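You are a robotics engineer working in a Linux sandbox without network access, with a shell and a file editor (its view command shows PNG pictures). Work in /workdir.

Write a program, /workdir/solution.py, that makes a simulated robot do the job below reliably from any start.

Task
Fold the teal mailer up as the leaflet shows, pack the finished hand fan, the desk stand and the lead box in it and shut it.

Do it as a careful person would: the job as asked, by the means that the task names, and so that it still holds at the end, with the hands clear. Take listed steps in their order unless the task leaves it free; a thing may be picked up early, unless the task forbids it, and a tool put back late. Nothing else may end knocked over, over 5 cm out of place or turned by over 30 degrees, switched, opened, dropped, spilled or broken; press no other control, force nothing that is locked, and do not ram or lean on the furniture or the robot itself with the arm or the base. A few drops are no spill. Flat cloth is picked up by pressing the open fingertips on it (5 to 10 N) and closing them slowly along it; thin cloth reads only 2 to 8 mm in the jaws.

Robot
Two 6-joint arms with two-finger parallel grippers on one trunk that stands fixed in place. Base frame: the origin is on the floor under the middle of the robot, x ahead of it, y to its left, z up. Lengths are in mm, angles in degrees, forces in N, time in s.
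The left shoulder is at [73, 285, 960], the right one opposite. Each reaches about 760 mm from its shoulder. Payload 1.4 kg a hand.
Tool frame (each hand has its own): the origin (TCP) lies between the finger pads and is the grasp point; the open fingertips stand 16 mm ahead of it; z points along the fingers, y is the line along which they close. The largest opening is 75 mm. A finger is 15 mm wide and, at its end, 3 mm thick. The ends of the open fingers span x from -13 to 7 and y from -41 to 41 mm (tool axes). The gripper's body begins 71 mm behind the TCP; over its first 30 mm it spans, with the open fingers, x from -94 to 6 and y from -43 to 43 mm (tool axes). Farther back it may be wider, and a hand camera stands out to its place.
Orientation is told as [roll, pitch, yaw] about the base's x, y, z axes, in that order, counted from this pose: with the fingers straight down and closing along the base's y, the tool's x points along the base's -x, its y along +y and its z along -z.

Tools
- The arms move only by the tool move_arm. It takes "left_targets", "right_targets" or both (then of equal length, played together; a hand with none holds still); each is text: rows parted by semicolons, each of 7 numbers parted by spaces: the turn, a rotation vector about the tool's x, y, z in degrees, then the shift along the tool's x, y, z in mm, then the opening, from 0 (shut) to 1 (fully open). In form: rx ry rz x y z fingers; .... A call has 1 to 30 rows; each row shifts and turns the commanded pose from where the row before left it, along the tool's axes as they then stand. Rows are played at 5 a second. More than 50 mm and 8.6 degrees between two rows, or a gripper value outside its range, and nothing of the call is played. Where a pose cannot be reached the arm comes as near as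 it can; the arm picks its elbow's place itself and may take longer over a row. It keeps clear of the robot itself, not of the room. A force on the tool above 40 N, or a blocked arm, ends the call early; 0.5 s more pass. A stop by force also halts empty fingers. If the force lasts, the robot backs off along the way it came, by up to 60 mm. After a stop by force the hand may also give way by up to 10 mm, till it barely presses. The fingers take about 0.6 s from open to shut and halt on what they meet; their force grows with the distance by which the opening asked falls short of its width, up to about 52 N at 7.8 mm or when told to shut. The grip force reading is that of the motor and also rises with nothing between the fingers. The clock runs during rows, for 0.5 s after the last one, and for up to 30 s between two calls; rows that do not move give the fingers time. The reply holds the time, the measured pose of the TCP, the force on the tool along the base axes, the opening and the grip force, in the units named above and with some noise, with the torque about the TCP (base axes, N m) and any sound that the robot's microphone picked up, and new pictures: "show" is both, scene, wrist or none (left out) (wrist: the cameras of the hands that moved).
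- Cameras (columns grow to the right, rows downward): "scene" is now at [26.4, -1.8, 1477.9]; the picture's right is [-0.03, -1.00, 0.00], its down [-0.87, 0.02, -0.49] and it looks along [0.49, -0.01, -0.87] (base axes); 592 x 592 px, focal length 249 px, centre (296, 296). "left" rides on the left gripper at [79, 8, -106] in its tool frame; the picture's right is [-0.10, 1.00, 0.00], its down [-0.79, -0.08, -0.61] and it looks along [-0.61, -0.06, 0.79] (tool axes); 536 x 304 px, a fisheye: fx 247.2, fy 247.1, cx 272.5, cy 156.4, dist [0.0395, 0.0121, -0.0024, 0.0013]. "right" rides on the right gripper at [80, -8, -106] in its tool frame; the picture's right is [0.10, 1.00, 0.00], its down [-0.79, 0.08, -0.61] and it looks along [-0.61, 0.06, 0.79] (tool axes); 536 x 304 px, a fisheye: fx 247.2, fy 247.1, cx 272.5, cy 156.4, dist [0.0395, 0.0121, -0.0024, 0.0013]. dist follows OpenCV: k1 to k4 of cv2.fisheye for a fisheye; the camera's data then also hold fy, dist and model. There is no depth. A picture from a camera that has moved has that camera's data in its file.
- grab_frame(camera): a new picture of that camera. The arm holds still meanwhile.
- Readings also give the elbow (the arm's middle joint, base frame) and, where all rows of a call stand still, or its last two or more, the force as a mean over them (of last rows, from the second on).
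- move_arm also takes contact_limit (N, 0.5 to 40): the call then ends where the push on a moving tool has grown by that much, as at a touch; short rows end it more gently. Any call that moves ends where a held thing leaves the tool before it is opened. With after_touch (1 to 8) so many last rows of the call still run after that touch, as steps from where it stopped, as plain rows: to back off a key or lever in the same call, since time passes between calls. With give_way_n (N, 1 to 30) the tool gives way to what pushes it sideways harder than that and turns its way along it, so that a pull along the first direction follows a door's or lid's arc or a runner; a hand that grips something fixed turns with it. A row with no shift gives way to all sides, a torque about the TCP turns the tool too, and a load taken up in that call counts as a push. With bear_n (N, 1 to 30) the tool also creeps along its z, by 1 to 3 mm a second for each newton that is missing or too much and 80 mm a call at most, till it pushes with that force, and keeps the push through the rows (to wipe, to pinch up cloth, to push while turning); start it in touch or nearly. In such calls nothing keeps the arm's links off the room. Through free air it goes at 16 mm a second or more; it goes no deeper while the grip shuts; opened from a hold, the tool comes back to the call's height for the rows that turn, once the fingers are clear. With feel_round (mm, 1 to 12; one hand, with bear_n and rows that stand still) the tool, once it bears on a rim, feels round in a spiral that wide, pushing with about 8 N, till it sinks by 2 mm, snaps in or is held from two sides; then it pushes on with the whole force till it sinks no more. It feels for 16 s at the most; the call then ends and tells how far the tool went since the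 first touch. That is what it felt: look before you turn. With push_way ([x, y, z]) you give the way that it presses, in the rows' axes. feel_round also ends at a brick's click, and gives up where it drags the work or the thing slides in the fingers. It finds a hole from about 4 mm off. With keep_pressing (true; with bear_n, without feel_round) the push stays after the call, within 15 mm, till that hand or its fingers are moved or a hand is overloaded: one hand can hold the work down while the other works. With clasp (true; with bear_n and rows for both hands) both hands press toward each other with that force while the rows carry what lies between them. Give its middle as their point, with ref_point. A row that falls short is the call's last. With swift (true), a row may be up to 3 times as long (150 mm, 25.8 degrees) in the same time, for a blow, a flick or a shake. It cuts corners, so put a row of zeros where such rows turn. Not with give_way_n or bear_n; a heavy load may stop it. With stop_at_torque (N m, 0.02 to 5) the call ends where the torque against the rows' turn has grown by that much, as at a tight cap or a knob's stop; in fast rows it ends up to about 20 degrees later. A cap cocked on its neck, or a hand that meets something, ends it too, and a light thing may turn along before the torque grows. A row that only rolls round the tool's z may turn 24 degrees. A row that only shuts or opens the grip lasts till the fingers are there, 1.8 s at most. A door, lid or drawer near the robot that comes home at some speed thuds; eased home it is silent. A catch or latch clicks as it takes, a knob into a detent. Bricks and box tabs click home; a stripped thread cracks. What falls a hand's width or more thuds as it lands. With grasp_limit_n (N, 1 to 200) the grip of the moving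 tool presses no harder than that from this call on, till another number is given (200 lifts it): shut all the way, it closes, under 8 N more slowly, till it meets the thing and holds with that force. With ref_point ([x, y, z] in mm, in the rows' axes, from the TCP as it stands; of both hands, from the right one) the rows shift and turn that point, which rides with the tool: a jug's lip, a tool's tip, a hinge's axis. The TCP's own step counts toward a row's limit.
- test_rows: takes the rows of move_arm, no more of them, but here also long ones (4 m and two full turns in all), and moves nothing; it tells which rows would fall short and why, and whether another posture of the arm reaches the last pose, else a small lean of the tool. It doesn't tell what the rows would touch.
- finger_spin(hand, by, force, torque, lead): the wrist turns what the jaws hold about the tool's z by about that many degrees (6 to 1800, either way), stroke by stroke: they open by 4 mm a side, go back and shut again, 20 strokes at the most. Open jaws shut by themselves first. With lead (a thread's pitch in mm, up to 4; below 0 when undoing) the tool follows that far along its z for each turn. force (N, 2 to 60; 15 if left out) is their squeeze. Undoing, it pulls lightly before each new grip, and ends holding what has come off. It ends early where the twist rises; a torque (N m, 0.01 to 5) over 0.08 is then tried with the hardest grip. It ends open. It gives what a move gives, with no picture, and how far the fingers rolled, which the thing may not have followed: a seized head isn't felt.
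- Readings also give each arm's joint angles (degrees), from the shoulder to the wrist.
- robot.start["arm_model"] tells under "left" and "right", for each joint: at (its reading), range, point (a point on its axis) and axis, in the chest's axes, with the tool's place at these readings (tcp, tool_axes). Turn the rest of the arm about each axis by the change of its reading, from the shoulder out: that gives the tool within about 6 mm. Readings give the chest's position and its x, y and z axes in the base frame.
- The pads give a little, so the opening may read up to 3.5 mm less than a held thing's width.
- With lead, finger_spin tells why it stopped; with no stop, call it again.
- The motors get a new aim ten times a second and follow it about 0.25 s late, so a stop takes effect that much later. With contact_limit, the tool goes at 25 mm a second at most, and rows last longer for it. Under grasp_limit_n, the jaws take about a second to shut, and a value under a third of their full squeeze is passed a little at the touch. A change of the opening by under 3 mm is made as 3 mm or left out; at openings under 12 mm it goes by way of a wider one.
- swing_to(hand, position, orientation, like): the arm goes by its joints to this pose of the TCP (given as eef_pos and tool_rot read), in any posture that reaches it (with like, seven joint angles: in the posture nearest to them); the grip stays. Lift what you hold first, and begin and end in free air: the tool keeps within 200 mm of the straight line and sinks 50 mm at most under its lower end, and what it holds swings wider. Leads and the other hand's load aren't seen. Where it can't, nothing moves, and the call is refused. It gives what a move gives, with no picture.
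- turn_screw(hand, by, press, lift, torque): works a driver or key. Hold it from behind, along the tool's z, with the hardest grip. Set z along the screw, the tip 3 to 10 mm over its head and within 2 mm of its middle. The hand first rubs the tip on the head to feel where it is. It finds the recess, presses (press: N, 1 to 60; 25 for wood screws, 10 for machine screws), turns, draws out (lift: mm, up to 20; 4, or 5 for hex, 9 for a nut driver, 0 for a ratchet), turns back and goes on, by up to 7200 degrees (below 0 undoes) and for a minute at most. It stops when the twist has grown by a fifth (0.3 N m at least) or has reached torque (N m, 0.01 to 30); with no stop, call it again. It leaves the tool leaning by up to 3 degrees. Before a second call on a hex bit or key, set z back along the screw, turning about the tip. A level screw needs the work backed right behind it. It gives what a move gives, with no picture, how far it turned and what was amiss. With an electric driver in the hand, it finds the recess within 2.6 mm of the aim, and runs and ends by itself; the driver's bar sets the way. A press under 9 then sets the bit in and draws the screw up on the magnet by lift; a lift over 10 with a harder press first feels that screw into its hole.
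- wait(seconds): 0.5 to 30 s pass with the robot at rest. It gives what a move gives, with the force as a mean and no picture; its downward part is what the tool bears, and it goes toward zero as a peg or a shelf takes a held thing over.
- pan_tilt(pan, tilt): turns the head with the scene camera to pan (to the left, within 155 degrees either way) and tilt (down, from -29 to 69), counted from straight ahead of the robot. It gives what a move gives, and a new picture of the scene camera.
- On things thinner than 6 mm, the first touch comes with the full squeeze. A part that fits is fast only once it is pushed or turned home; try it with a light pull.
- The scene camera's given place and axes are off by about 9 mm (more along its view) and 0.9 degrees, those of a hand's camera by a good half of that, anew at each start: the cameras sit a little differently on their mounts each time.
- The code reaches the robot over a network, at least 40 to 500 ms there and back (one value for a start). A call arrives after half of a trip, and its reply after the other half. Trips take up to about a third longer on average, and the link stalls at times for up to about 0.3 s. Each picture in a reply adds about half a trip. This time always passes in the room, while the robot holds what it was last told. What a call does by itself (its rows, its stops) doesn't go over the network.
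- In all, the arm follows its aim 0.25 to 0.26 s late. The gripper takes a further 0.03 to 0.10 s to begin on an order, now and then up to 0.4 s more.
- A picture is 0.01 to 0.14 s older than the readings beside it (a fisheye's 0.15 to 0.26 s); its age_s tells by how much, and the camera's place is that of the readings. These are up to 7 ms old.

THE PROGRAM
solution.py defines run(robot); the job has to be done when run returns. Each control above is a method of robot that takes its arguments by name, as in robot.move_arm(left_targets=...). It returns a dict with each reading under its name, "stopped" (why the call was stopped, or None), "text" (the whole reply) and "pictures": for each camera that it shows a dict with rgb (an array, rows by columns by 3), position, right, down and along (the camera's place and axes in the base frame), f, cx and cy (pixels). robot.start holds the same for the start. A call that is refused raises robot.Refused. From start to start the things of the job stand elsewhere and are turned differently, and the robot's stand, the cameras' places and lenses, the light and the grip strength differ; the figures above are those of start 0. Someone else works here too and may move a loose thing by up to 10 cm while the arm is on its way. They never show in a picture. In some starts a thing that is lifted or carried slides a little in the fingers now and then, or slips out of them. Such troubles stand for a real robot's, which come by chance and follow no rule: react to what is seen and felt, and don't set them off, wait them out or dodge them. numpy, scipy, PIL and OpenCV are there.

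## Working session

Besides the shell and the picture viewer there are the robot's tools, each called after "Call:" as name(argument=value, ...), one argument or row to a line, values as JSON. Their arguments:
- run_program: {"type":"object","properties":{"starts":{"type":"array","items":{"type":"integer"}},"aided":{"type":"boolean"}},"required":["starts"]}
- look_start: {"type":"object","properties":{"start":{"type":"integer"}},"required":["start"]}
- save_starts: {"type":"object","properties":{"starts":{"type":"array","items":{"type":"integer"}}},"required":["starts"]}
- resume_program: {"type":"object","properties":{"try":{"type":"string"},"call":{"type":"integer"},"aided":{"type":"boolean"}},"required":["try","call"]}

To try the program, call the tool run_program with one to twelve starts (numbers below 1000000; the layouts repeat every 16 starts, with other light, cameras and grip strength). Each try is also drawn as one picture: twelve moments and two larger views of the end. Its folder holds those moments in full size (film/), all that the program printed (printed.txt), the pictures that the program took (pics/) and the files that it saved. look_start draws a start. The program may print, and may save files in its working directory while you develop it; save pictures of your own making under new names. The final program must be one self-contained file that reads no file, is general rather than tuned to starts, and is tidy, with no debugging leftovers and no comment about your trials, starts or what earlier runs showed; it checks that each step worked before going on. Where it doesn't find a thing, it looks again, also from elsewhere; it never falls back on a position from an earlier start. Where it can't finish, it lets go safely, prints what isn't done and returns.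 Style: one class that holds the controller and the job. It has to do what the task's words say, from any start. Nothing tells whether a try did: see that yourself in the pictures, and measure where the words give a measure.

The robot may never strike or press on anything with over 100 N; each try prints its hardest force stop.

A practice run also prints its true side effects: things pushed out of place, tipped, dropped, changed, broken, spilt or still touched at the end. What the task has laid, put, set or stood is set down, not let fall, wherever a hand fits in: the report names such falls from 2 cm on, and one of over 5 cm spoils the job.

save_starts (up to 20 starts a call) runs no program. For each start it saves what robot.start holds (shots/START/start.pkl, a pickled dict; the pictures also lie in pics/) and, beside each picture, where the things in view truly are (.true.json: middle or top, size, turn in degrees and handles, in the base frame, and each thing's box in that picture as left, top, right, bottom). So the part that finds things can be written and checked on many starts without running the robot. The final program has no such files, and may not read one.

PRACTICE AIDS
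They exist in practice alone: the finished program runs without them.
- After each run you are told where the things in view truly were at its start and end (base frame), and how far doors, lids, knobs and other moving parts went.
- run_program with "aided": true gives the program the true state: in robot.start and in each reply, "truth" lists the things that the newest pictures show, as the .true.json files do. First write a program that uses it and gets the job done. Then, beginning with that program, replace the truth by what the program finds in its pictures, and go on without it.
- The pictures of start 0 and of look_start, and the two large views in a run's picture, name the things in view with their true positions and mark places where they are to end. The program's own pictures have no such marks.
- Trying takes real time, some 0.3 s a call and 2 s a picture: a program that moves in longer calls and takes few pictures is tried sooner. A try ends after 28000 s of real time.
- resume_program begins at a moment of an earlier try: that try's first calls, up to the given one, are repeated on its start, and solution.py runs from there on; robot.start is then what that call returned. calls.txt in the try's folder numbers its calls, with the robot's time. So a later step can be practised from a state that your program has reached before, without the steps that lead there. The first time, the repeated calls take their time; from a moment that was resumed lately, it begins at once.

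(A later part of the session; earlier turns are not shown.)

```bash
cd /workdir && cat dev/g2.py
```

```text
    # ------------------------------------------------------------------ hand poses in the box frame

    def way(self, hand, point, lean, opening=None, push=(0, 0, 0), spot=TIP):
        """A waypoint that is told as for the left hand, and mirrored for the right one.

        The lean is (outward, toward the robot, camera turned outward); the spot of the tool
        comes to the point.
        """
        mirror = vec(1, SIDE[hand], 1)
        R = lean if np.ndim(lean) == 2 else leaning(*lean)
        return self.at(mirror * point, R * mirror * mirror[:, None], opening, mirror * push, mirror * spot)

    def go(self, hand, *points, **options):
        return self.move(**{hand: [self.way(hand, *point) for point in points]}, **options)

    def hold(self, hand, point, lean, force=11):
        """Press the box's floor down with the shut fingertips."""
        x, y = point
        self.go(hand, ((x, y + 40, 100), lean, 0), step=40)
        if not self.angles:
            self.locate()
        self.land(hand, (x, y, 3), lean, 0, TIP)
        self.go(hand, ((x, y, 3), lean, 0, (0, 0, -force)), step=6)
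        self.held = hand, (x, y), lean, force

    def let_go(self):
        hand, (x, y), lean, _ = self.held
        self.go(hand, ((x, y, 3), lean), ((x, y + 40, 100), lean), step=35)
        self.held = None

    def land(self, hand, point, lean, opening, spot, force=4):
        """Bring a spot of the tool down on what lies at a point, slowly at the end."""
        point, free = vec(*point), (0, 0, 0)
        self.go(hand, (point + 28 * Z, lean, opening, free, spot), step=22)
        self.go(hand, (point + 11 * Z, lean, opening, free, spot), step=9)
        self.go(hand, (point, lean, opening, (0, 0, -force), spot), step=3.5)

    def pry_wing(self, hand, lean, force):
        """Bend a flat wing by a fingertip that presses on its cut edge, so that it stays a little off the table."""
        def way(a, push, beyond=0.0):
            return vec(206, 101.7, 0) + (56.3 + beyond) * vec(0, cosd(a), sind(a)), lean, 1, push, OUTER_TIP

        self.land(hand, way(0, 0, 8)[0], lean, 1, OUTER_TIP, 1.5)
        self.go(hand, way(0, -2.5 * Z, 5), way(0, -force * Y - 2.5 * Z), step=4)
        self.go(hand, *[way(a, -force * (1 - a / 90) * Y + Z * min(a / 8, 1.5))
                        for a in np.linspace(0, 26, 9)[1:]], step=4)
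        self.call('wait', seconds=1)
        self.note_step('pried', hand, OUTER_TIP)
        self.go(hand, way(22, -0.4 * force * Y), way(18, (0, 0, 0), 14), step=6)
        self.note_step('left', hand, OUTER_TIP)
        self.go(hand, ((206, 170, 58), lean, 1, (0, 0, 0), OUTER_TIP))

    def scoop_wing(self, hand, lean):
        """Get the outer finger under a wing and raise it between the two."""
        def way(a, push, radius):
            return vec(206, 101.7, 0) + radius * vec(0, cosd(a), sind(a)), lean, 0.4, push, (0, 15, 16)

        self.land(hand, way(0, 0, 65)[0], lean, 0.4, (0, 15, 16), 1.5)
        self.go(hand, way(0, -2 * Z, 59), way(0, -5 * Y - 2 * Z, 54), step=4)
        self.go(hand, *[way(a, (a / 14 - 5) * Y + Z * min(a / 8, 1.5), 54 - a / 4.5)
                        for a in np.linspace(0, 48, 9)[1:]], step=4)
        self.note_step('scooped', hand, (0, 15, 16))

    def carry(self, x, y, yaw, grip):
        """Slide the mailer to a place with both hands, which are on it at the given waypoints."""
        def spots():
            return np.array([self.to_base(self.where(hand))[:2] for hand in HANDS])

        first, start = spots(), np.r_[self.origin[:2], self.yaw]
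        aim = now = start
        for _ in range(3):
            rest = vec(x, y, yaw) - now
            if np.linalg.norm(rest * (1, 1, 3)) < 6:
                break
            ways = {hand: [] for hand in HANDS}
            for *place, self.yaw in np.linspace(aim, aim + rest, 2 + int(abs(rest[2]) / 6))[1:]:
                self.origin = vec(*place, TABLE)
                for hand in HANDS:
                    p, R, opening, push = grip(hand)
                    drag = p - (ways[hand] or [self.goal[hand]])[-1][0]
                    ways[hand].append((p, R, opening, push + 3.5 * drag / (np.linalg.norm(drag) + 2)))
            self.move(**ways, step=10)
            aim, last = aim + rest, spots()
            spin = np.angle(complex(*(last[1] - last[0])) / complex(*(first[1] - first[0])), deg=True)
            now = np.r_[last.mean(0) + turn(Z, spin)[:2, :2] @ (start[:2] - first.mean(0)), start[2] + spin]
            self.debug('carried', now)
        self.origin, self.yaw = vec(*now[:2], TABLE), now[2]
        self.move(**{hand: [grip(hand)] for hand in HANDS}, step=10)

    def both(self, *points, **options):
        return self.move(**{hand: [self.way(hand, *point) for point in points] for hand in HANDS}, **options)

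    def slide_box(self, x, y, yaw):
        """Slide the mailer over the table under the shut fingertips of both hands."""
        def way(hand, out, height, force=0):
            lean = turn(Z, -SIDE[hand] * self.yaw) @ leaning(20, 5, 78)
            return self.way(hand, (along[hand], 150 + out, height), lean, 0, -force * Z)

        def both(*points, step):
            self.move(**{hand: [way(hand, *point) for point in points] for hand in HANDS}, step=step)

        most = -15 if self.angles.get('back') else 105
        along = {hand: np.clip(305 - self.to_base((0, 150 * SIDE[hand], 0))[0], -15, most) for hand in HANDS}
        both((50, 110), step=40)
        self.locate()
        both((0, 32), step=22)
        both((0, 15), step=9)
        both((0, 3, 5), step=3.5)
        self.carry(x, y, yaw, lambda hand: way(hand, 0, 3, 5))
        both((0, 3), (50, 110), step=25)
        self.locate()
        self.note_step('slid', 'left')

    def place_box(self, place):
        """Slide the mailer till it lies at a place, a little askew: raising the lid will draw it round."""
        yaw = -3 * SIDE[self.first]
        for _ in range(3):
            if np.linalg.norm(self.origin - place) < 14 and abs(self.yaw - yaw) < 4:
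                return
            self.slide_box(*place[:2], yaw)

    def relax(self, hand):
        """Take the hand's present pose as its goal, so that it no longer pulls."""
        self.move(**{hand: [(*self.pose(hand), None, np.zeros(3))]})

    @staticmethod
    def on_wing(wall, wing, twist, opening=0.0, push=(0, 0, 0), back=0.0, lid=0.0, lag=0.0, farther=0.0):
        """The waypoint of a hand that has the lid by a wing, at these angles of back wall and wing.

        The hand may lag behind the lid's turn, and hold it farther from its crease than is usual.
        """
        R = turn(Z, -twist) @ turn(X, -90) @ DOWN
        point = vec(np.interp(twist, (0, 21), (73, 56)) + farther, 101.7, 0)
        point = point + turn(X, wing) @ ((36 if twist < -5 else 26) * Y - back * R[:, 2])
        T = turn(Y, -wall - lid)
        return (vec(64 + 65 * cosd(wall), 0, 1.5 + 65 * sind(wall)) + T @ point,
                turn(Y, lag) @ T @ turn(X, wing) @ R, opening, push, (0, 0, 4))

    @staticmethod
    def on_front_wall(wall, opening=0.0, push=(0, 0, 0), back=0.0, tilt=0.0, flat=0.0):
        """The waypoint of a hand that has the front wall, with the floor tilted up about the back wall's crease."""
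        R = turn(Y, tilt + wall - 90) @ leaning(33, 0, 90)
        point = vec(64, 0, 1.5) + turn(Y, tilt) @ (vec(-128, 68, 0)
                                                   + 44 * vec(-cosd(wall - flat), 0, sind(wall - flat)))
        return point - back * R[:, 2], R, opening, push, (0, 0, 4)

    def pinch(self, point, *hands, widest=6):
        """Shut the fingers at a waypoint, and tell whether card is between them."""
        self.move(**{hand: [self.way(hand, *point)] * 4 for hand in hands}, grasp_limit_n=200)
        if min(self.reading[hand + '_grasp_force'] for hand in hands) < 15:
            self.call('wait', seconds=1)
        return all(1 < self.reading[hand + '_opening'] < widest for hand in hands)

    def take_wing(self, hand):
        """Pry up one of the lid's wings and pinch it."""
        way = self.on_wing
        self.hold(OTHER[hand], (190, 70), (25, 15, 60))
        twist = np.interp(self.origin[0], (315, 385), (-12, -20))
        steep = way(0, 73, twist)[1]
        for force in (10.5, 0, 12, 0, 9, 13):
            self.go(hand, ((197, 170, 70), steep, 1, (0, 0, 0), OUTER_TIP), step=40)
            if force:
                self.pry_wing(hand, steep, force)
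            self.scoop_wing(hand, steep)
            self.go(hand, way(0, 58, twist, 0.2, back=14), way(0, 58, twist, 0.2), step=6)
            if self.pinch(way(0, 58, twist), hand):
                self.note_step('pinch', hand)
                self.let_go()
                return twist
            self.go(hand, way(0, 58, twist, 0.4, back=40), step=15)
            self.locate()
        raise RuntimeError('the wing was missed')

    def lift_lid(self, hand, twist):
        """Raise lid and back wall so far that the wing can be taken anew, with the hand turned for the rest."""
        way = self.on_wing
        self.go(hand, *[way(a, np.interp(a, (20, 45, 65), (58, 45, 32)), twist,
                            push=min(a / 25, 2 + a / 60) * vec(-sind(a), 0, cosd(a)))
                        for a in np.linspace(5, 64, 12)], step=12)
        self.call('wait', seconds=3)
        self.note_step('bw 64', hand)
        self.go(hand, way(45, 33, twist), way(27, 33, twist),
                *[way(26, 33, twist, 0.4, back=back) for back in (0, 0, 55)], step=14)
        self.angles.update({'back': 21, 'lid': 3, hand + '_wing': 28})

    def pinch_wing(self, hand, twist):
        """Look how the raised lid stands, and pinch its wing."""
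        def way(opening=0.0, back=0.0):
            wall, wing, lid = (self.angles[name] for name in ('back', hand + '_wing', 'lid'))
            return self.on_wing(wall, max(wing, 4), twist, opening, back=back, lid=lid)

        for _ in range(3):
            self.go(hand, ((110 - max(self.angles['back'] - 30, 0), 270, 165), (45, 10, 20), 0.6), step=35)
            self.locate(back=8, lid=5, **{hand + '_wing': 8})
            self.go(hand, way(0.6, 60), step=35)
            self.go(hand, way(0.6), step=14)
            self.settle(hand, within=4, tries=2)
            if self.pinch(way(), hand):
                self.note_step('wing again', hand)
                return
            self.go(hand, way(0.6), way(0.6), way(0.6, 60), step=14)
        raise RuntimeError('the wing was missed')

    def round_crease(self, hand):
        """The distance and the angle of a hand's pinch from the back wall's crease."""
        x, _, z = self.where(hand, (0, 0, 4)) - (64, 0, 1.5)
        return math.hypot(x, z), math.degrees(math.atan2(z, x))

    def bend_back_wall(self, hand, twist, far, back, kink):
        """Bend the back wall by the pinched wing, hold it there, and let it come back.

        The hand pushes along the arc only, and lags in its turn, so that the lid's crease stays straight;
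        it lags by so much more as that crease is kinked.
        """
        def way(wall, force=0.0, down=0.0, lag=0.0):
            return self.on_wing(wall, np.interp(wall, (45, 65, 90, 150), (28, 18, 2, -12)), twist,
                                push=force * vec(-sind(wall), 0, cosd(wall)) - down * Z, lag=lag, farther=farther)

        radius, start = self.round_crease(hand)
        farther = np.clip(radius - 65 - np.interp(twist, (0, 21), (73, 56)), -10, 10)
        extra, walls = 0.0, np.arange(far, start + 4, -6)[::-1]
        for part in np.array_split(walls, math.ceil(len(walls) / 4)):
            self.go(hand, *[way(a, np.interp(a, (25, 60, 90), (1.5, 4, 5)) + extra,
                                np.interp(a, (70, 100, 125, 155), (0, 1.5, 1.5, 6)),
                                np.interp(a, (40, 100), (0, 10)) + kink) for a in part], step=12)
            extra = np.clip(extra + 0.4 * (part[-1] - self.round_crease(hand)[1]), -2, 5)
            self.note_step(f'bw {part[-1]:.0f} at {self.round_crease(hand)[1]:.0f} {extra:.1f}', hand)
        if far > 120:
            self.go(hand, way(far + 3, 7.5 + max(extra, 0) / 2, 7, 10 + kink), step=8)
        self.call('wait', seconds=6 if far > 120 else 3)
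        self.note_step('held', hand)
        self.go(hand, *[way(a, max(a - 100, 0) / 15, 1.0, max(a - 90, 0) / 8)
                        for a in np.linspace(far - 10, back, 5)], step=18)
        self.angles.update({'back': back - 4, 'lid': 4, hand + '_wing': 0 if far > 120 else 20})
        self.note_step('back', hand)

    def hold_floor(self, hand):
        self.hold(hand, (4, 166), (23, 18, -50), 15)

    def raise_back_wall(self, hand):
        """Bend the back wall half way up, so that the mailer can lie farther from the robot for the rest."""
        twist = self.take_wing(hand)
        self.hold_floor(OTHER[hand])
        self.lift_lid(hand, twist)
        twist = np.interp(self.origin[0], (315, 385), (14, 2))
        self.pinch_wing(hand, twist)
        self.bend_back_wall(hand, twist, 90, 48, max(self.angles['lid'] - 5, 0))
        self.go(hand, *[self.on_wing(48, 26, twist, 0.5, back=back) for back in (0, 0, 60)], step=16)
        self.locate(back=10, lid=5, **{hand + '_wing': 10})
        if self.origin[0] < self.work[0] - 22 or abs(self.yaw) > 8:
            self.let_go()
            self.note_step('half up', hand)
            self.place_box(self.work)
            self.hold_floor(OTHER[hand])
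        self.pinch_wing(hand, 21)

    def overbend_back_wall(self, hand):
        """Bend the back wall so far that it springs back to about upright; the hand keeps the wing.

        Where the lid's crease has given way instead, the next bend takes that out, and a last one evens the lid.
        """
        for far in (158, 162, 162, 162):
            kink = max(self.angles['lid'] - 5, 0)
            self.bend_back_wall(hand, 21, far, 90, kink)
            self.locate(back=15, lid=15)
            if self.angles['back'] > 74 and self.angles['lid'] < 16:
                if kink > 18:
                    self.bend_back_wall(hand, 21, 135, 90, -12)
                return
        raise RuntimeError('the back wall does not stay up')
```

```bash
cd /workdir && cat dev/g4.py
```

```text
    # ------------------------------------------------------------------ the things

    def travel(self, hand, *points, **options):
        """Go through waypoints in straight lines, turning the hand the way that its joints allow."""
        way, (p0, R0) = [], self.goal[hand]
        for p, R, *rest in points:
            q0, q1 = self.joints_for(hand, p0, R0), self.joints_for(hand, p, R)
            if abs(q1[5] - q0[5]) > 70:
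                way += [(p0 + t * (p - p0), forward(hand, q0 + t * (q1 - q0))[1], *rest) for t in (1 / 3, 2 / 3)]
            way.append((p, R, *rest))
            p0, R0 = p, R
        return self.move(**{hand: way}, **{'step': 35, **options})

    @staticmethod
    def grasp(name, flip, pitch, roll):
        """The TCP's pose in a thing's own frame; the fan's x points to the end of its handle."""
        R = turn(X, roll) @ turn(Z, 180 * flip) @ turn(Y, pitch) @ DOWN
        along = max(2, -8 + 38 * math.tan(math.radians(38 + pitch if flip else -pitch))) if name == FAN else 0
        return vec(along, 0, 7 + (12 if name == FAN else 3) * abs(sind(roll))) - 16 * R[:, 2], R

    def reaches(self, name, way, place, axes):
        """Whether the arm gets to a thing that lies so, with this way (flip, pitch, roll) of holding it."""
        p, R = self.grasp(name, *way)
        p, R = place + axes @ p, axes @ R
        if (name, way) in self.awkward or (p + HAND_CORNERS @ R.T)[:, 2].min() < TABLE + 20 or off_trunk(p, R) < 20:
            return False
        return min(slack(TAKER[name], p - self.error[TAKER[name]][6:9] + up * Z, R) for up in (0, 60)) > 6

    def packing_grasp(self, name, place, axes):
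        """The way to hold a thing that lies so for laying it in the box; None where the arm cannot."""
        pitch = 0 if name == FAN else -20
        return next((way for way in ((0, pitch, 0), (1, pitch, 0)) if self.reaches(name, way, place, axes)), None)

    def take(self, name, way):
        """Pick a thing up; where that fails, its place is known anew."""
        def above(back, up=0):
            (place, axes), (p, R) = self.places[name], self.grasp(name, *way)
            return place + axes @ (p - back * R[:, 2] + up * Z), axes @ R

        def stayed(limit):
            place, axes = self.places[name]
            return (self.refit(name, self.shot(hand)) and np.linalg.norm(self.places[name][0] - place) < limit
                    and np.linalg.norm(to_rotvec(self.places[name][1] @ axes.T)) < limit)

        hand, opening, hover = TAKER[name], (WIDTH[name] + (13 if name in self.cramped else 28)) / 75, above(60, 20)
        reply = self.travel(hand, (*hover, 1.0, np.zeros(3)), hover)
        if not reply['stopped'] and stayed(25):
            p, R = above(0)
            reply = self.move(**{hand: [(*above(45, 5), opening), (p, R)]}, step=10, insist=False, contact_limit=12)
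            if reply['stopped']:
                self.cramped ^= {name}
            elif stayed(11):
                self.settle(hand)
                self.move(**{hand: [(p, R, 0)] * 5}, grasp_limit_n=SQUEEZE[name])
                self.note_step('shut', hand)
                self.carried, self.seat = name, self.grasp(name, *way)
                if self.holds(name) and self.bear(name, (p + LIFT * Z, R), step=12):
                    return True
                self.carried = None
                if self.reading[hand + '_opening'] > 15:
                    self.move(**{hand: [(p, R)]}, step=8, insist=False, contact_limit=6)
                self.move(**{hand: [(*self.goal[hand], opening)] * 3})
            self.move(**{hand: [hover]}, step=20)
        if 'out of reach' in reply['text']:
            self.awkward.add((name, way))
        self.search(name)
        return False

    def holds(self, name):
        return -6 < self.reading[TAKER[name] + '_opening'] - WIDTH[name] < 8

    def bear(self, name, *points, **options):
        """Carry a thing through waypoints; tells whether it is still in the hand."""
        reply = self.travel(TAKER[name], *points, **options)
        return self.holds(name) and 'left the tool' not in (reply['stopped'] or '')

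    def in_the_way(self, name):
        """The map of where a thing would hinder the mailer or the hands that slide and fold it."""
        if 'left_inner' in self.angles:
            return grown(footprint(self.mailer()), 16)
        swept = placed(folded({}), self.work, np.eye(3))
        for t in np.linspace(0, 1, 7):
            swept += placed(folded({}), self.origin + t * (self.flat_place() - self.origin),
                            turn(Z, self.yaw * (1 - t)))
        ahead, wide, narrow = (85, 430, 245) if name == FAN else (80, 372, 200)
        hands = [block(-400, ahead, -wide, wide), block(0, 300, -narrow, narrow)]
        return footprint(placed(hands, self.work, np.eye(3))) | grown(footprint(swept), 4)

    def flat_place(self):
        """Where the blank has room while its lid still lies on the table."""
        return np.minimum(self.work, (self.far - 326, 999, TABLE))

    def parking(self, name):
        """A way to hold a thing, and a pose out of the way to which that takes it and from which it can be packed."""
        taken = grown(self.in_the_way(name), 3) | ~grown(self.free, -4) | grown(footprint(self.others(name)), 6)
        folded_up = 'left_inner' in self.angles
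        best, spots = np.linalg.norm(GROUND - (450, 320 * SIDE[TAKER[name]], TABLE), axis=-1), []
        fingers = block(-20, 20, -WIDTH[name] / 2 - 16, WIDTH[name] / 2 + 16)
        for yaw in range(-180, 180, 15):
            room = cv2.filter2D(taken.astype(np.float32), -1, stencil(SHAPES[name] + [fingers], yaw)) < 0.5
            far = np.where(room, best, np.inf)
            spot = GROUND.reshape(-1, 3)[far.argmin()], turn(Z, yaw)
            way = self.packing_grasp(name, *spot)
            if room.any() and (way or not folded_up):
                spots.append((far.min() + 25 * abs(sind(yaw)) + (40 * way[0] * (name == FAN) if way else 1000),
                              yaw, spot))
        spots = [spot for _, _, spot in sorted(spots)]
        ways = sorted(itertools.product((0, 1), range(-50, 51, 5), range(-25, 26, 5)),
                      key=lambda way: 12 * way[0] * (name == FAN) + abs(way[1] + 5) + 1.5 * abs(way[2]))
        return next(((way, spot) for way in ways if self.reaches(name, way, *self.places[name])
                     for spot in spots if self.reaches(name, way, *spot)), None)

    def look_at_seat(self, name):
        """See how a carried thing sits in the fingers; tells by how many degrees it has turned in them."""
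        def seat(x):
            return start[0] + (x[0], 0, x[1]), turn(Y, x[2]) @ start[1]

        def solids(x):
            axes = R @ seat(x)[1].T
            return placed(SHAPES[name], p - axes @ seat(x)[0], axes)

        hand, start = TAKER[name], self.seat
        picture = self.shot(hand)
        p, R = self.true_pose(hand, picture['joints'], self.error[hand], picture['lag'])
        x, shown, belied = fit_shape(picture, 'lilac', solids, np.zeros(3), vec(8, 3, 6),
                                     grown(self.covered(picture, self.others(name)), 8))
        self.seated(name, x, shown, belied, solids, (p, R))
        if shown < 0.15 or belied > 0.45 * shown:
            return 0.0
        self.seat = seat(x)
        return abs(x[2])

    def carrying(self, place, axes, opening=0.0, push=(0, 0, 0)):
        """The waypoint that has the carried thing at this pose."""
        return place + axes @ self.seat[0], axes @ self.seat[1], opening, vec(*push)

    def put_down(self, name, place, axes):
        """Set the carried thing on the table, and look where it has come to lie."""
        hand, way = TAKER[name], self.carrying
        arrived = self.bear(name, way(place + LIFT * Z, axes), step=28)
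        if arrived:
            self.look_at_seat(name)
            arrived = (self.bear(name, way(place + 12 * Z, axes), step=12)
                       and self.bear(name, way(place - Z, axes, push=-1.5 * Z), step=5))
        self.carried, self.places[name] = None, (place, axes)
        if arrived:
            p, R, *_ = way(place, axes)
            self.move(**{hand: [way(place, axes)] + [(p + Z, R, (WIDTH[name] + 28) / 75)] * 3})
            self.move(**{hand: [(p - 60 * R[:, 2] + 20 * Z, R, 1), ()]}, step=20)
        if not (arrived and self.refit(name, self.shot(hand))):
            self.search(name)

    def set_aside(self, name):
        """Move a thing out of the way, turned so that it is easy to take from there; tells whether there was room."""
        plan = self.parking(name)
        if plan is None:
            return False
        self.debug('aside', name, plan[0], self.places[name][0], plan[1][0], round(to_rotvec(plan[1][1])[2]))
        if self.take(name, plan[0]):
            self.put_down(name, *plan[1])
        self.note_step('aside', TAKER[name])
        return True

    def clear_room(self):
        """Set aside the things that lie where the mailer is to be folded."""
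        for _ in range(12):
            names = [name for name in SHAPES if (footprint(self.thing(name)) & self.in_the_way(name)).sum() > 3]
            if not names:
                return
            if not any(self.set_aside(name) for name in names):
                break
        raise RuntimeError('there is no room to fold the mailer')

    def lay(self, name, flip):
        """Lay the carried thing in the box: the fan along the front wall, the others along the back wall.

        The hand leans toward the robot on its way, to keep clear of the lid.
        """
        def way(x, y, z, tilt, opening=0.0, push=(0, 0, 0)):
            return self.carrying(self.to_base((x, y, z)), self.axes() @ turn(Y, -tilt) @ level, opening, push)

        hand, side, (x, y) = TAKER[name], SIDE[TAKER[name]], BERTH[name]
        level, opening = turn(Z, 180 * flip - 90 * side), (WIDTH[name] + (3 if name == FAN else 9)) / 75
        if name == FAN:
            over = [(-12, 235, 95, 13), (-10, y, 95, 13)]
            down = [(-12, y, 72, 10), (-18, y, 44, 5), (-20, y, 26, 3), (x, y, 13, 1)]
            rest, away = (x, y, 3, 0), [(x, y, 40, 4), (x, y, 100, 13)]
        else:
            over, down = [(-15, -190, 90, 15), (-10, y, 90, 28), (14, y, 60, 28)], [(x - 2, y, 26, 28)]
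            rest, away = (x, y, 12, 28), [(30, y, 40, 28), (-5, y, 100, 28)]
        start, axes = self.to_box(self.places[name][0]), self.places[name][1]
        height = 92 if abs(start[0]) < 64 and abs(start[1]) < 113 else 45
        out = [self.carrying(self.to_base((start[0], across, height)), axes)
               for across in (start[1], side * max(side * start[1], 300))]
        beside = -12, 300 * side, 45, 0
        if not self.bear(name, *out, way(*beside)):
            return
        for _ in range(3):
            self.locate()
            if self.look_at_seat(name) > 14:
                break
            if not self.bear(name, *[way(*point) for point in over]):
                return
            self.settle(hand)
            self.note_step('over', hand, cam=1)
            self.items()
            if not (self.bear(name, *[way(*point) for point in down], step=11)
                    and self.bear(name, way(*rest, push=-2 * Z), step=5)):
                return
            self.note_step('down', hand)
            if self.pose(hand)[0][2] < way(*rest)[0][2] + 9:
                self.carried, self.places[name] = None, (self.to_base((x, y, 0)), self.axes() @ level)
                self.move(**{hand: [way(*rest, opening)] * 3 + [way(*point, opening) for point in away]}, step=16)
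                self.go(hand, ((-40, 190, 120), (0, 18, 70)), ((-30, 280, 130), (0, 10, 70)), step=35)
                return
            if not self.bear(name, *[way(*point) for point in (down[0], *over[::-1], beside)], step=20):
                return
        if height > 90:
            self.put_down(name, self.to_base((-12, 300 * side, 0)), self.axes() @ level)
        elif self.bear(name, out[-1]):
            self.put_down(name, *self.places[name])

    def corners(self, name):
        return self.to_box(np.vstack(self.thing(name)))

    def in_berth(self, name):
        """Whether a thing lies in its part of the box."""
        (x, y, _), (low, high) = self.corners(name).T, (-70, 32) if name == FAN else (4, 74)
        return low < x.min() and x.max() < high and np.abs(y).max() < 108

    def push_back(self, name):
        """Slide a thing that lies in the box up to the back wall, to leave room for the fan."""
        hand, lean = TAKER[name], (20, 28, 90)
        x, y = self.corners(name)[:, 0].min() - 15, SIDE[hand] * self.to_box(self.places[name][0])[1]
        over = [((-30, 280, 130), (0, 10, 70), 0), ((-15, 190, 110), lean), ((-12, y, 100), lean)]
        self.go(hand, *over, step=35)
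        self.go(hand, ((x - 6, y, 50), lean), ((x, y, 14), lean), step=12)
        self.go(hand, ((23, y, 14), lean, 0, X), step=5)
        self.note_step('pushed', hand)
        self.go(hand, ((10, y, 20), lean), *over[::-1], step=25)
        self.places[name] = self.to_base((BERTH[name][0], SIDE[hand] * y, 0)), self.places[name][1]
        self.look_into_box(name)

    def look_into_box(self, name):
        """See where a thing has come to lie; one that still counts as carried has slipped on the way."""
        lost, self.carried = self.carried, None
        picture = self.shot('scene')
        self.locate(picture)
        if lost or not self.refit(name, picture):
            self.search(name)
        self.items()

    def pack(self, name):
        """Take a thing and lay it in the box, till it is seen to lie there."""
        for _ in range(8):
            if self.in_berth(name):
                return
            if name == FAN and not (footprint(self.thing(FAN)) & footprint(self.mailer()[:1])).any():
                for other in (STAND, LEAD_BOX):
                    if self.refit(other, self.shot('scene')) and self.corners(other)[:, 0].min() < 21:
                        self.push_back(other)
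            way = self.packing_grasp(name, *self.places[name])
            if way is None:
                if not self.set_aside(name):
                    break
            elif self.take(name, way):
                self.lay(name, way[0])
                self.look_into_box(name)
        raise RuntimeError(f'the {name} could not be packed')
```

```bash
cd /workdir && cat dev/g7.py dev/g6.py; ls dev
```

```text
    # ------------------------------------------------------------------ the job

    def prepare(self):
        """Calibrate, clear the table where the mailer is to be folded, and slide it there."""
        for hand in HANDS:
            self.swing(hand, vec(240, 430 * SIDE[hand], 960), DOWN)
        if not any(self.calibrate() for _ in range(3)):
            raise RuntimeError('the cameras could not be calibrated on the mailer')
        self.survey()
        self.mark('surveyed')
        self.clear_room()
        self.rise(*HANDS)
        self.park(*HANDS)
        self.locate()
        self.mark('cleared')
        self.place_box(self.flat_place())

    def fold_walls(self):
        self.raise_back_wall(self.first)
        self.overbend_back_wall(self.first)
        self.mark('back wall')
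        self.raise_front_wall(OTHER[self.first])
        self.shift_box(*self.work[:2] - (10, 0))

    def fold_sides(self):
        first, second = self.first, OTHER[self.first]
        self.fold_ears(first)
        self.dress_back_wall(first)
        self.roll_side_wall(first)
        self.click_side_wall(first)
        self.mark('first side')
        self.hand_over(first)
        self.fold_ears(second)
        self.roll_side_wall(second)
        self.click_side_wall(second)
        self.follow_grip()
        self.leave_side_wall(*HANDS)
        self.angles.update(front=90, back=89, lid=1, flap=1, left_wing=2, right_wing=2)
        if not self.locate():
            raise RuntimeError('the box does not stand as it should')
        self.note_step('sides left', 'left')
        for hand in HANDS:
            self.press_side_wall(hand)

    def pack_things(self):
        for name in (STAND, LEAD_BOX, FAN):
            self.pack(name)

    def shut(self):
        for _ in range(3):
            self.hold_side_wall('right')
            self.shift_box(min(440, self.far - 215), -25)
            self.fold_flap('left')
            self.leave_side_wall('right')
            self.mark('flap')
            self.fold_wings()
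            self.mark('wings')
            if self.tuck_wings():
                self.mark('wings in')
                return self.shut_lid()
        raise RuntimeError('the wings do not go into the box')

    def let_go_of_all(self):
        """Set down what is carried, open both hands and take them away."""
        if self.carried:
            hand = TAKER[self.carried]
            p, R = self.goal[hand]
            self.move(**{hand: [(p * (1, 1, 0) + (TABLE + 20) * Z, R)]}, step=8, insist=False, contact_limit=6)
            self.carried = None
        self.move(**{hand: [(*self.pose(hand), min(1, self.reading[hand + '_opening'] / 75 + 0.3), np.zeros(3))] * 3
                     for hand in HANDS})
        self.move(**{hand: [(p - 60 * R[:, 2], R)] for hand in HANDS for p, R in [self.goal[hand]]}, step=15)
        self.rise(*HANDS)

    def do_job(self):
        """Go through the steps; where one cannot be done, let go and tell what is left."""
        steps = [('find the mailer and make room for it', self.prepare),
                 ('fold up the back and front walls', self.fold_walls),
                 ('fold in the ears and the side walls', self.fold_sides),
                 ('pack the desk stand, the lead box and the hand fan', self.pack_things),
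                 ('tuck in the wings and the flap and shut the lid', self.shut)]
        try:
            while steps:
                steps[0][1]()
                self.mark(steps[0][1].__name__)
                steps.pop(0)
            print('The mailer is folded, packed and shut.')
        except Exception as trouble:
            self.traced(trouble)
            print(f'Stopped: {trouble}. Not done: ' + '; '.join(what for what, _ in steps) + '.')
            with contextlib.suppress(RuntimeError, self.robot.Refused):
                self.let_go_of_all()
        with contextlib.suppress(RuntimeError, self.robot.Refused):
            self.rise(*HANDS)
            self.park(*HANDS)

    # ------------------------------------------------------------------ finding

    def classify(self, picture):
        """Tell bare table, teal card and lilac apart by their colours against the table's.

        For the last two, each pixel gets its share of that colour, and whether that share tells anything.
        """
        rgb = cv2.GaussianBlur(picture['rgb'].astype(np.float32), (0, 0), 0.7)
        r, g, b = np.moveaxis(rgb / self.table_colour[picture['name']], -1, 0)
        red, blue = (r - g) / (r + g + 0.1), (b - g) / (b + g + 0.1)
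        table = ((np.abs(red) < 0.04) | (rgb[..., 0] > 245) & (red < 0)) & (np.abs(blue) < 0.045) & (g > 0.3)
        card = (red < -0.22) & (blue < 0.145)
        lilac = (red + blue > 0.15) & (red > -0.06) & (red < 0.09) & (g > 0.2)
        picture['table'] = table
        picture['card'] = np.clip(-red / 0.3 - 0.1, 0, 1), table | card | grown(table, 2) & grown(card, 2)
        rest = table | card
        share = np.clip(np.where(grown(card, 2), 1 + red / 0.3, blue / 0.15 - 0.15), 0, 1)
        picture['lilac'] = np.where(rest, 0, np.where(lilac, 1, share)), rest | lilac | grown(rest, 2) & grown(lilac, 2)

    @staticmethod
    def ground_map(picture, mask, height=0.0):
        pixels = project(picture, *picture['view'], GROUND + height * Z)
        return np.nan_to_num(sample(mask.astype(np.float32), pixels)) > 0.5

    @staticmethod
    def covered(picture, solids):
        return paint([project(picture, *picture['view'], solid) for solid in solids], picture['table'].shape) > 0

    def mailer(self):
        return placed(folded(self.angles), self.origin, self.axes())

    def thing(self, name):
        return placed(SHAPES[name], *self.places[name])

    def locate(self, picture=None, **doubts):
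        """Fit the mailer's place, and the angles of the creases that are named with their doubts, to a picture.

        Tells whether the picture bears the fit out.
        """
        def solids(x):
            return placed(folded(dict(zip(names, x[3:]))), vec(*x[:2], TABLE), turn(Z, x[2]))

        def fit(*shift):
            guess = np.r_[np.r_[self.origin[:2], self.yaw] + shift, [self.angles.get(name, 0) for name in names]]
            spread = np.r_[(25, 25, 8) if whole else (6, 2, 1), [doubts.get(name, 2.5) for name in names]]
            return fit_shape(picture, 'card', solids, guess, spread, self.other_teal if whole else None)

        picture = picture or self.shot('scene')
        whole = picture['name'] == 'scene'
        names = list({**{name: 0 for name, angle in self.angles.items() if angle}, **doubts})
        fits = [fit(0, 0, 0)]
        if whole and fits[0][2] > 0.11:
            fits += [fit(*shift) for shift in np.vstack([np.eye(3), -np.eye(3)]) * (70, 70, 25)]
        x, shown, belied = min(fits, key=lambda found: found[2] / (found[1] + 0.1))
        self.origin, self.yaw = vec(*x[:2], TABLE), x[2]
        if whole and self.angles.get('front'):
            self.origin = self.to_base((-3, 0, 0))           # the front wall's shaded foot does not show as teal
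        self.angles.update({name: angle for name, angle in zip(names, x[3:]) if name in doubts})
        self.located(shown, belied, doubts)
        return shown > 0.08 and belied < 0.13

    def survey(self):
        """Map the free part of the table, choose where to fold, and find the three things."""
        picture = self.shot('scene')
        blank = grown(self.covered(picture, self.mailer()), 3)
        self.other_teal = grown((picture['card'][0] > 0.3) & ~blank, 2) & ~blank
        bare = self.ground_map(picture, picture['table'] | blank | grown(picture['lilac'][0] > 0.5, 3))
        _, parts = cv2.connectedComponents(grown(grown(grown(bare, 2), -6), 4).astype(np.uint8))
        row, column = ((self.origin - GROUND[0, 0])[:2] / CELL).astype(int)
        self.free = parts == parts[row, column]
        xs, ys = GROUND[:, 0, 0], GROUND[0, :, 1]
        taken = self.free[np.abs(xs - self.origin[0] - 80) < 100].mean(0) < 0.8
        y = ys[taken & (ys < self.origin[1])].max(initial=-700) + 400
        self.first, y = ('left', -45) if y < -30 else ('right', np.clip(y, 45, 100))
        taken = self.free[:, np.abs(ys - y) < 110].mean(1) < 0.8
        self.far = xs[taken & (xs > self.origin[0])].min(initial=1000)
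        self.work = vec(385, y, TABLE)
        self.debug('survey', self.work, self.far)
        for name in SHAPES:
            if not self.spot(name, picture, self.free):
                self.search(name)
        if self.brightness(picture, STAND) > self.brightness(picture, LEAD_BOX):
            self.places[STAND], self.places[LEAD_BOX] = self.places[LEAD_BOX], self.places[STAND]
            for name in (STAND, LEAD_BOX):
                self.refit(name, picture)

    def brightness(self, picture, name):
        return picture['rgb'][self.covered(picture, self.thing(name))].mean()

    def others(self, name):
        return [solid for other in self.places if other != name for solid in self.thing(other)]

    def refit(self, name, picture, *guesses):
        """Fit a thing's place to a picture; tells whether it is there."""
        def pose(x):
            return vec(*x[:2], TABLE), turn(Z, x[2])

        front = self.mailer()[1:2] if self.angles.get('front') else []
        ignore = grown(self.covered(picture, self.others(name) + front), 2 if picture['name'] == 'scene' else 8)
        fits = [fit_shape(picture, 'lilac', lambda x: placed(SHAPES[name], *pose(x)),
                          np.r_[place[:2], to_rotvec(axes)[2]], vec(12, 12, 15), ignore)
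                for place, axes in guesses or [self.places[name]]]
        x, shown, belied = min(fits, key=lambda fit: fit[2] / (fit[1] + 0.1))
        self.spotted(name, picture, x, shown, belied)
        if shown < 0.3 or belied > 0.45 * shown:
            return False
        self.places[name] = pose(x)
        return True

    def spot(self, name, picture, region):
        """Look for a thing anywhere in a region of the table."""
        lilac = (picture['lilac'][0] > 0.5) & ~grown(self.covered(picture, self.others(name)), 3)
        score, place, yaw = best_match(self.ground_map(picture, lilac, 18) & region, SHAPES[name], range(-180, 180, 10))
        return score > 0.3 and self.refit(name, picture, (place, turn(Z, yaw)), (place, turn(Z, yaw + 180)))

    def search(self, name):
        """Look for a thing with the arms out of the view, and then with the hands' cameras."""
        self.rise(*HANDS)
        self.park(*HANDS)
        region = grown(self.free, 12)
        if self.spot(name, self.shot('scene'), region):
            return
        for hand in (TAKER[name], OTHER[TAKER[name]]):
            for x, y in ((330, 400), (330, 200)):
                self.move(**{hand: [(vec(x, y * SIDE[hand], 1010), DOWN), ()]}, step=45)
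                if self.spot(name, self.shot(hand), region):
                    return
            self.park(hand)
        raise RuntimeError(f'the {name} was not found')

    def rise(self, *hands):
        """Take hands straight up, out of what stands on the table."""
        self.move(**{hand: [(np.maximum(p, (-999, -999, TABLE + 170)), R, None, np.zeros(3))]
                     for hand in hands for p, R in [self.goal[hand]]}, step=35)
all.py
base.py
cal.py
cal2.py
cal3.py
cal4.py
cal5.py
cal6.py
cal7.py
calls.py
cl.py
clr.py
col.py
ctl.py
dbg.py
e1.py
e10.py
e11.py
e12.py
e13.py
e14.py
e15.py
e16.py
e17.py
e18.py
e19.py
e2.py
e20.py
e21.py
e22.py
e22_ok.py
e3.py
e30.py
e31.py
e4.py
e40.py
e5.py
e50.py
e6.py
e60.py
e61.py
e7.py
e70.py
e8.py
e9.py
ends.py
f.sh
final.py
fit0.py
fit1.py
fitf.py
fitk.py
fitk2.py
fitk3.py
fits.pkl
g0.py
g1.py
g2.py
g3.py
g4.py
g5.py
g6.py
g7.py
geo.py
jq.py
kin.py
layouts.pkl
lg.sh
mar.py
mk.py
mk.sh
mock.py
off.py
offs.pkl
old_g2_a.txt
old_g2_b.txt
ov.py
peek.py
plan.py
res.sh
retry.sh
rr.py
sheet.py
short.py
sights
sim.py
sub.py
summ.py
t.py
t2.py
t3.py
t4.py
t5.py
t6.py
t7.py
t8.py
t9.py
t_ik.py
tips.py
tk.py
tp.py
tr.py
tr2.py
tr3.py
tv.py
vis.py
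```

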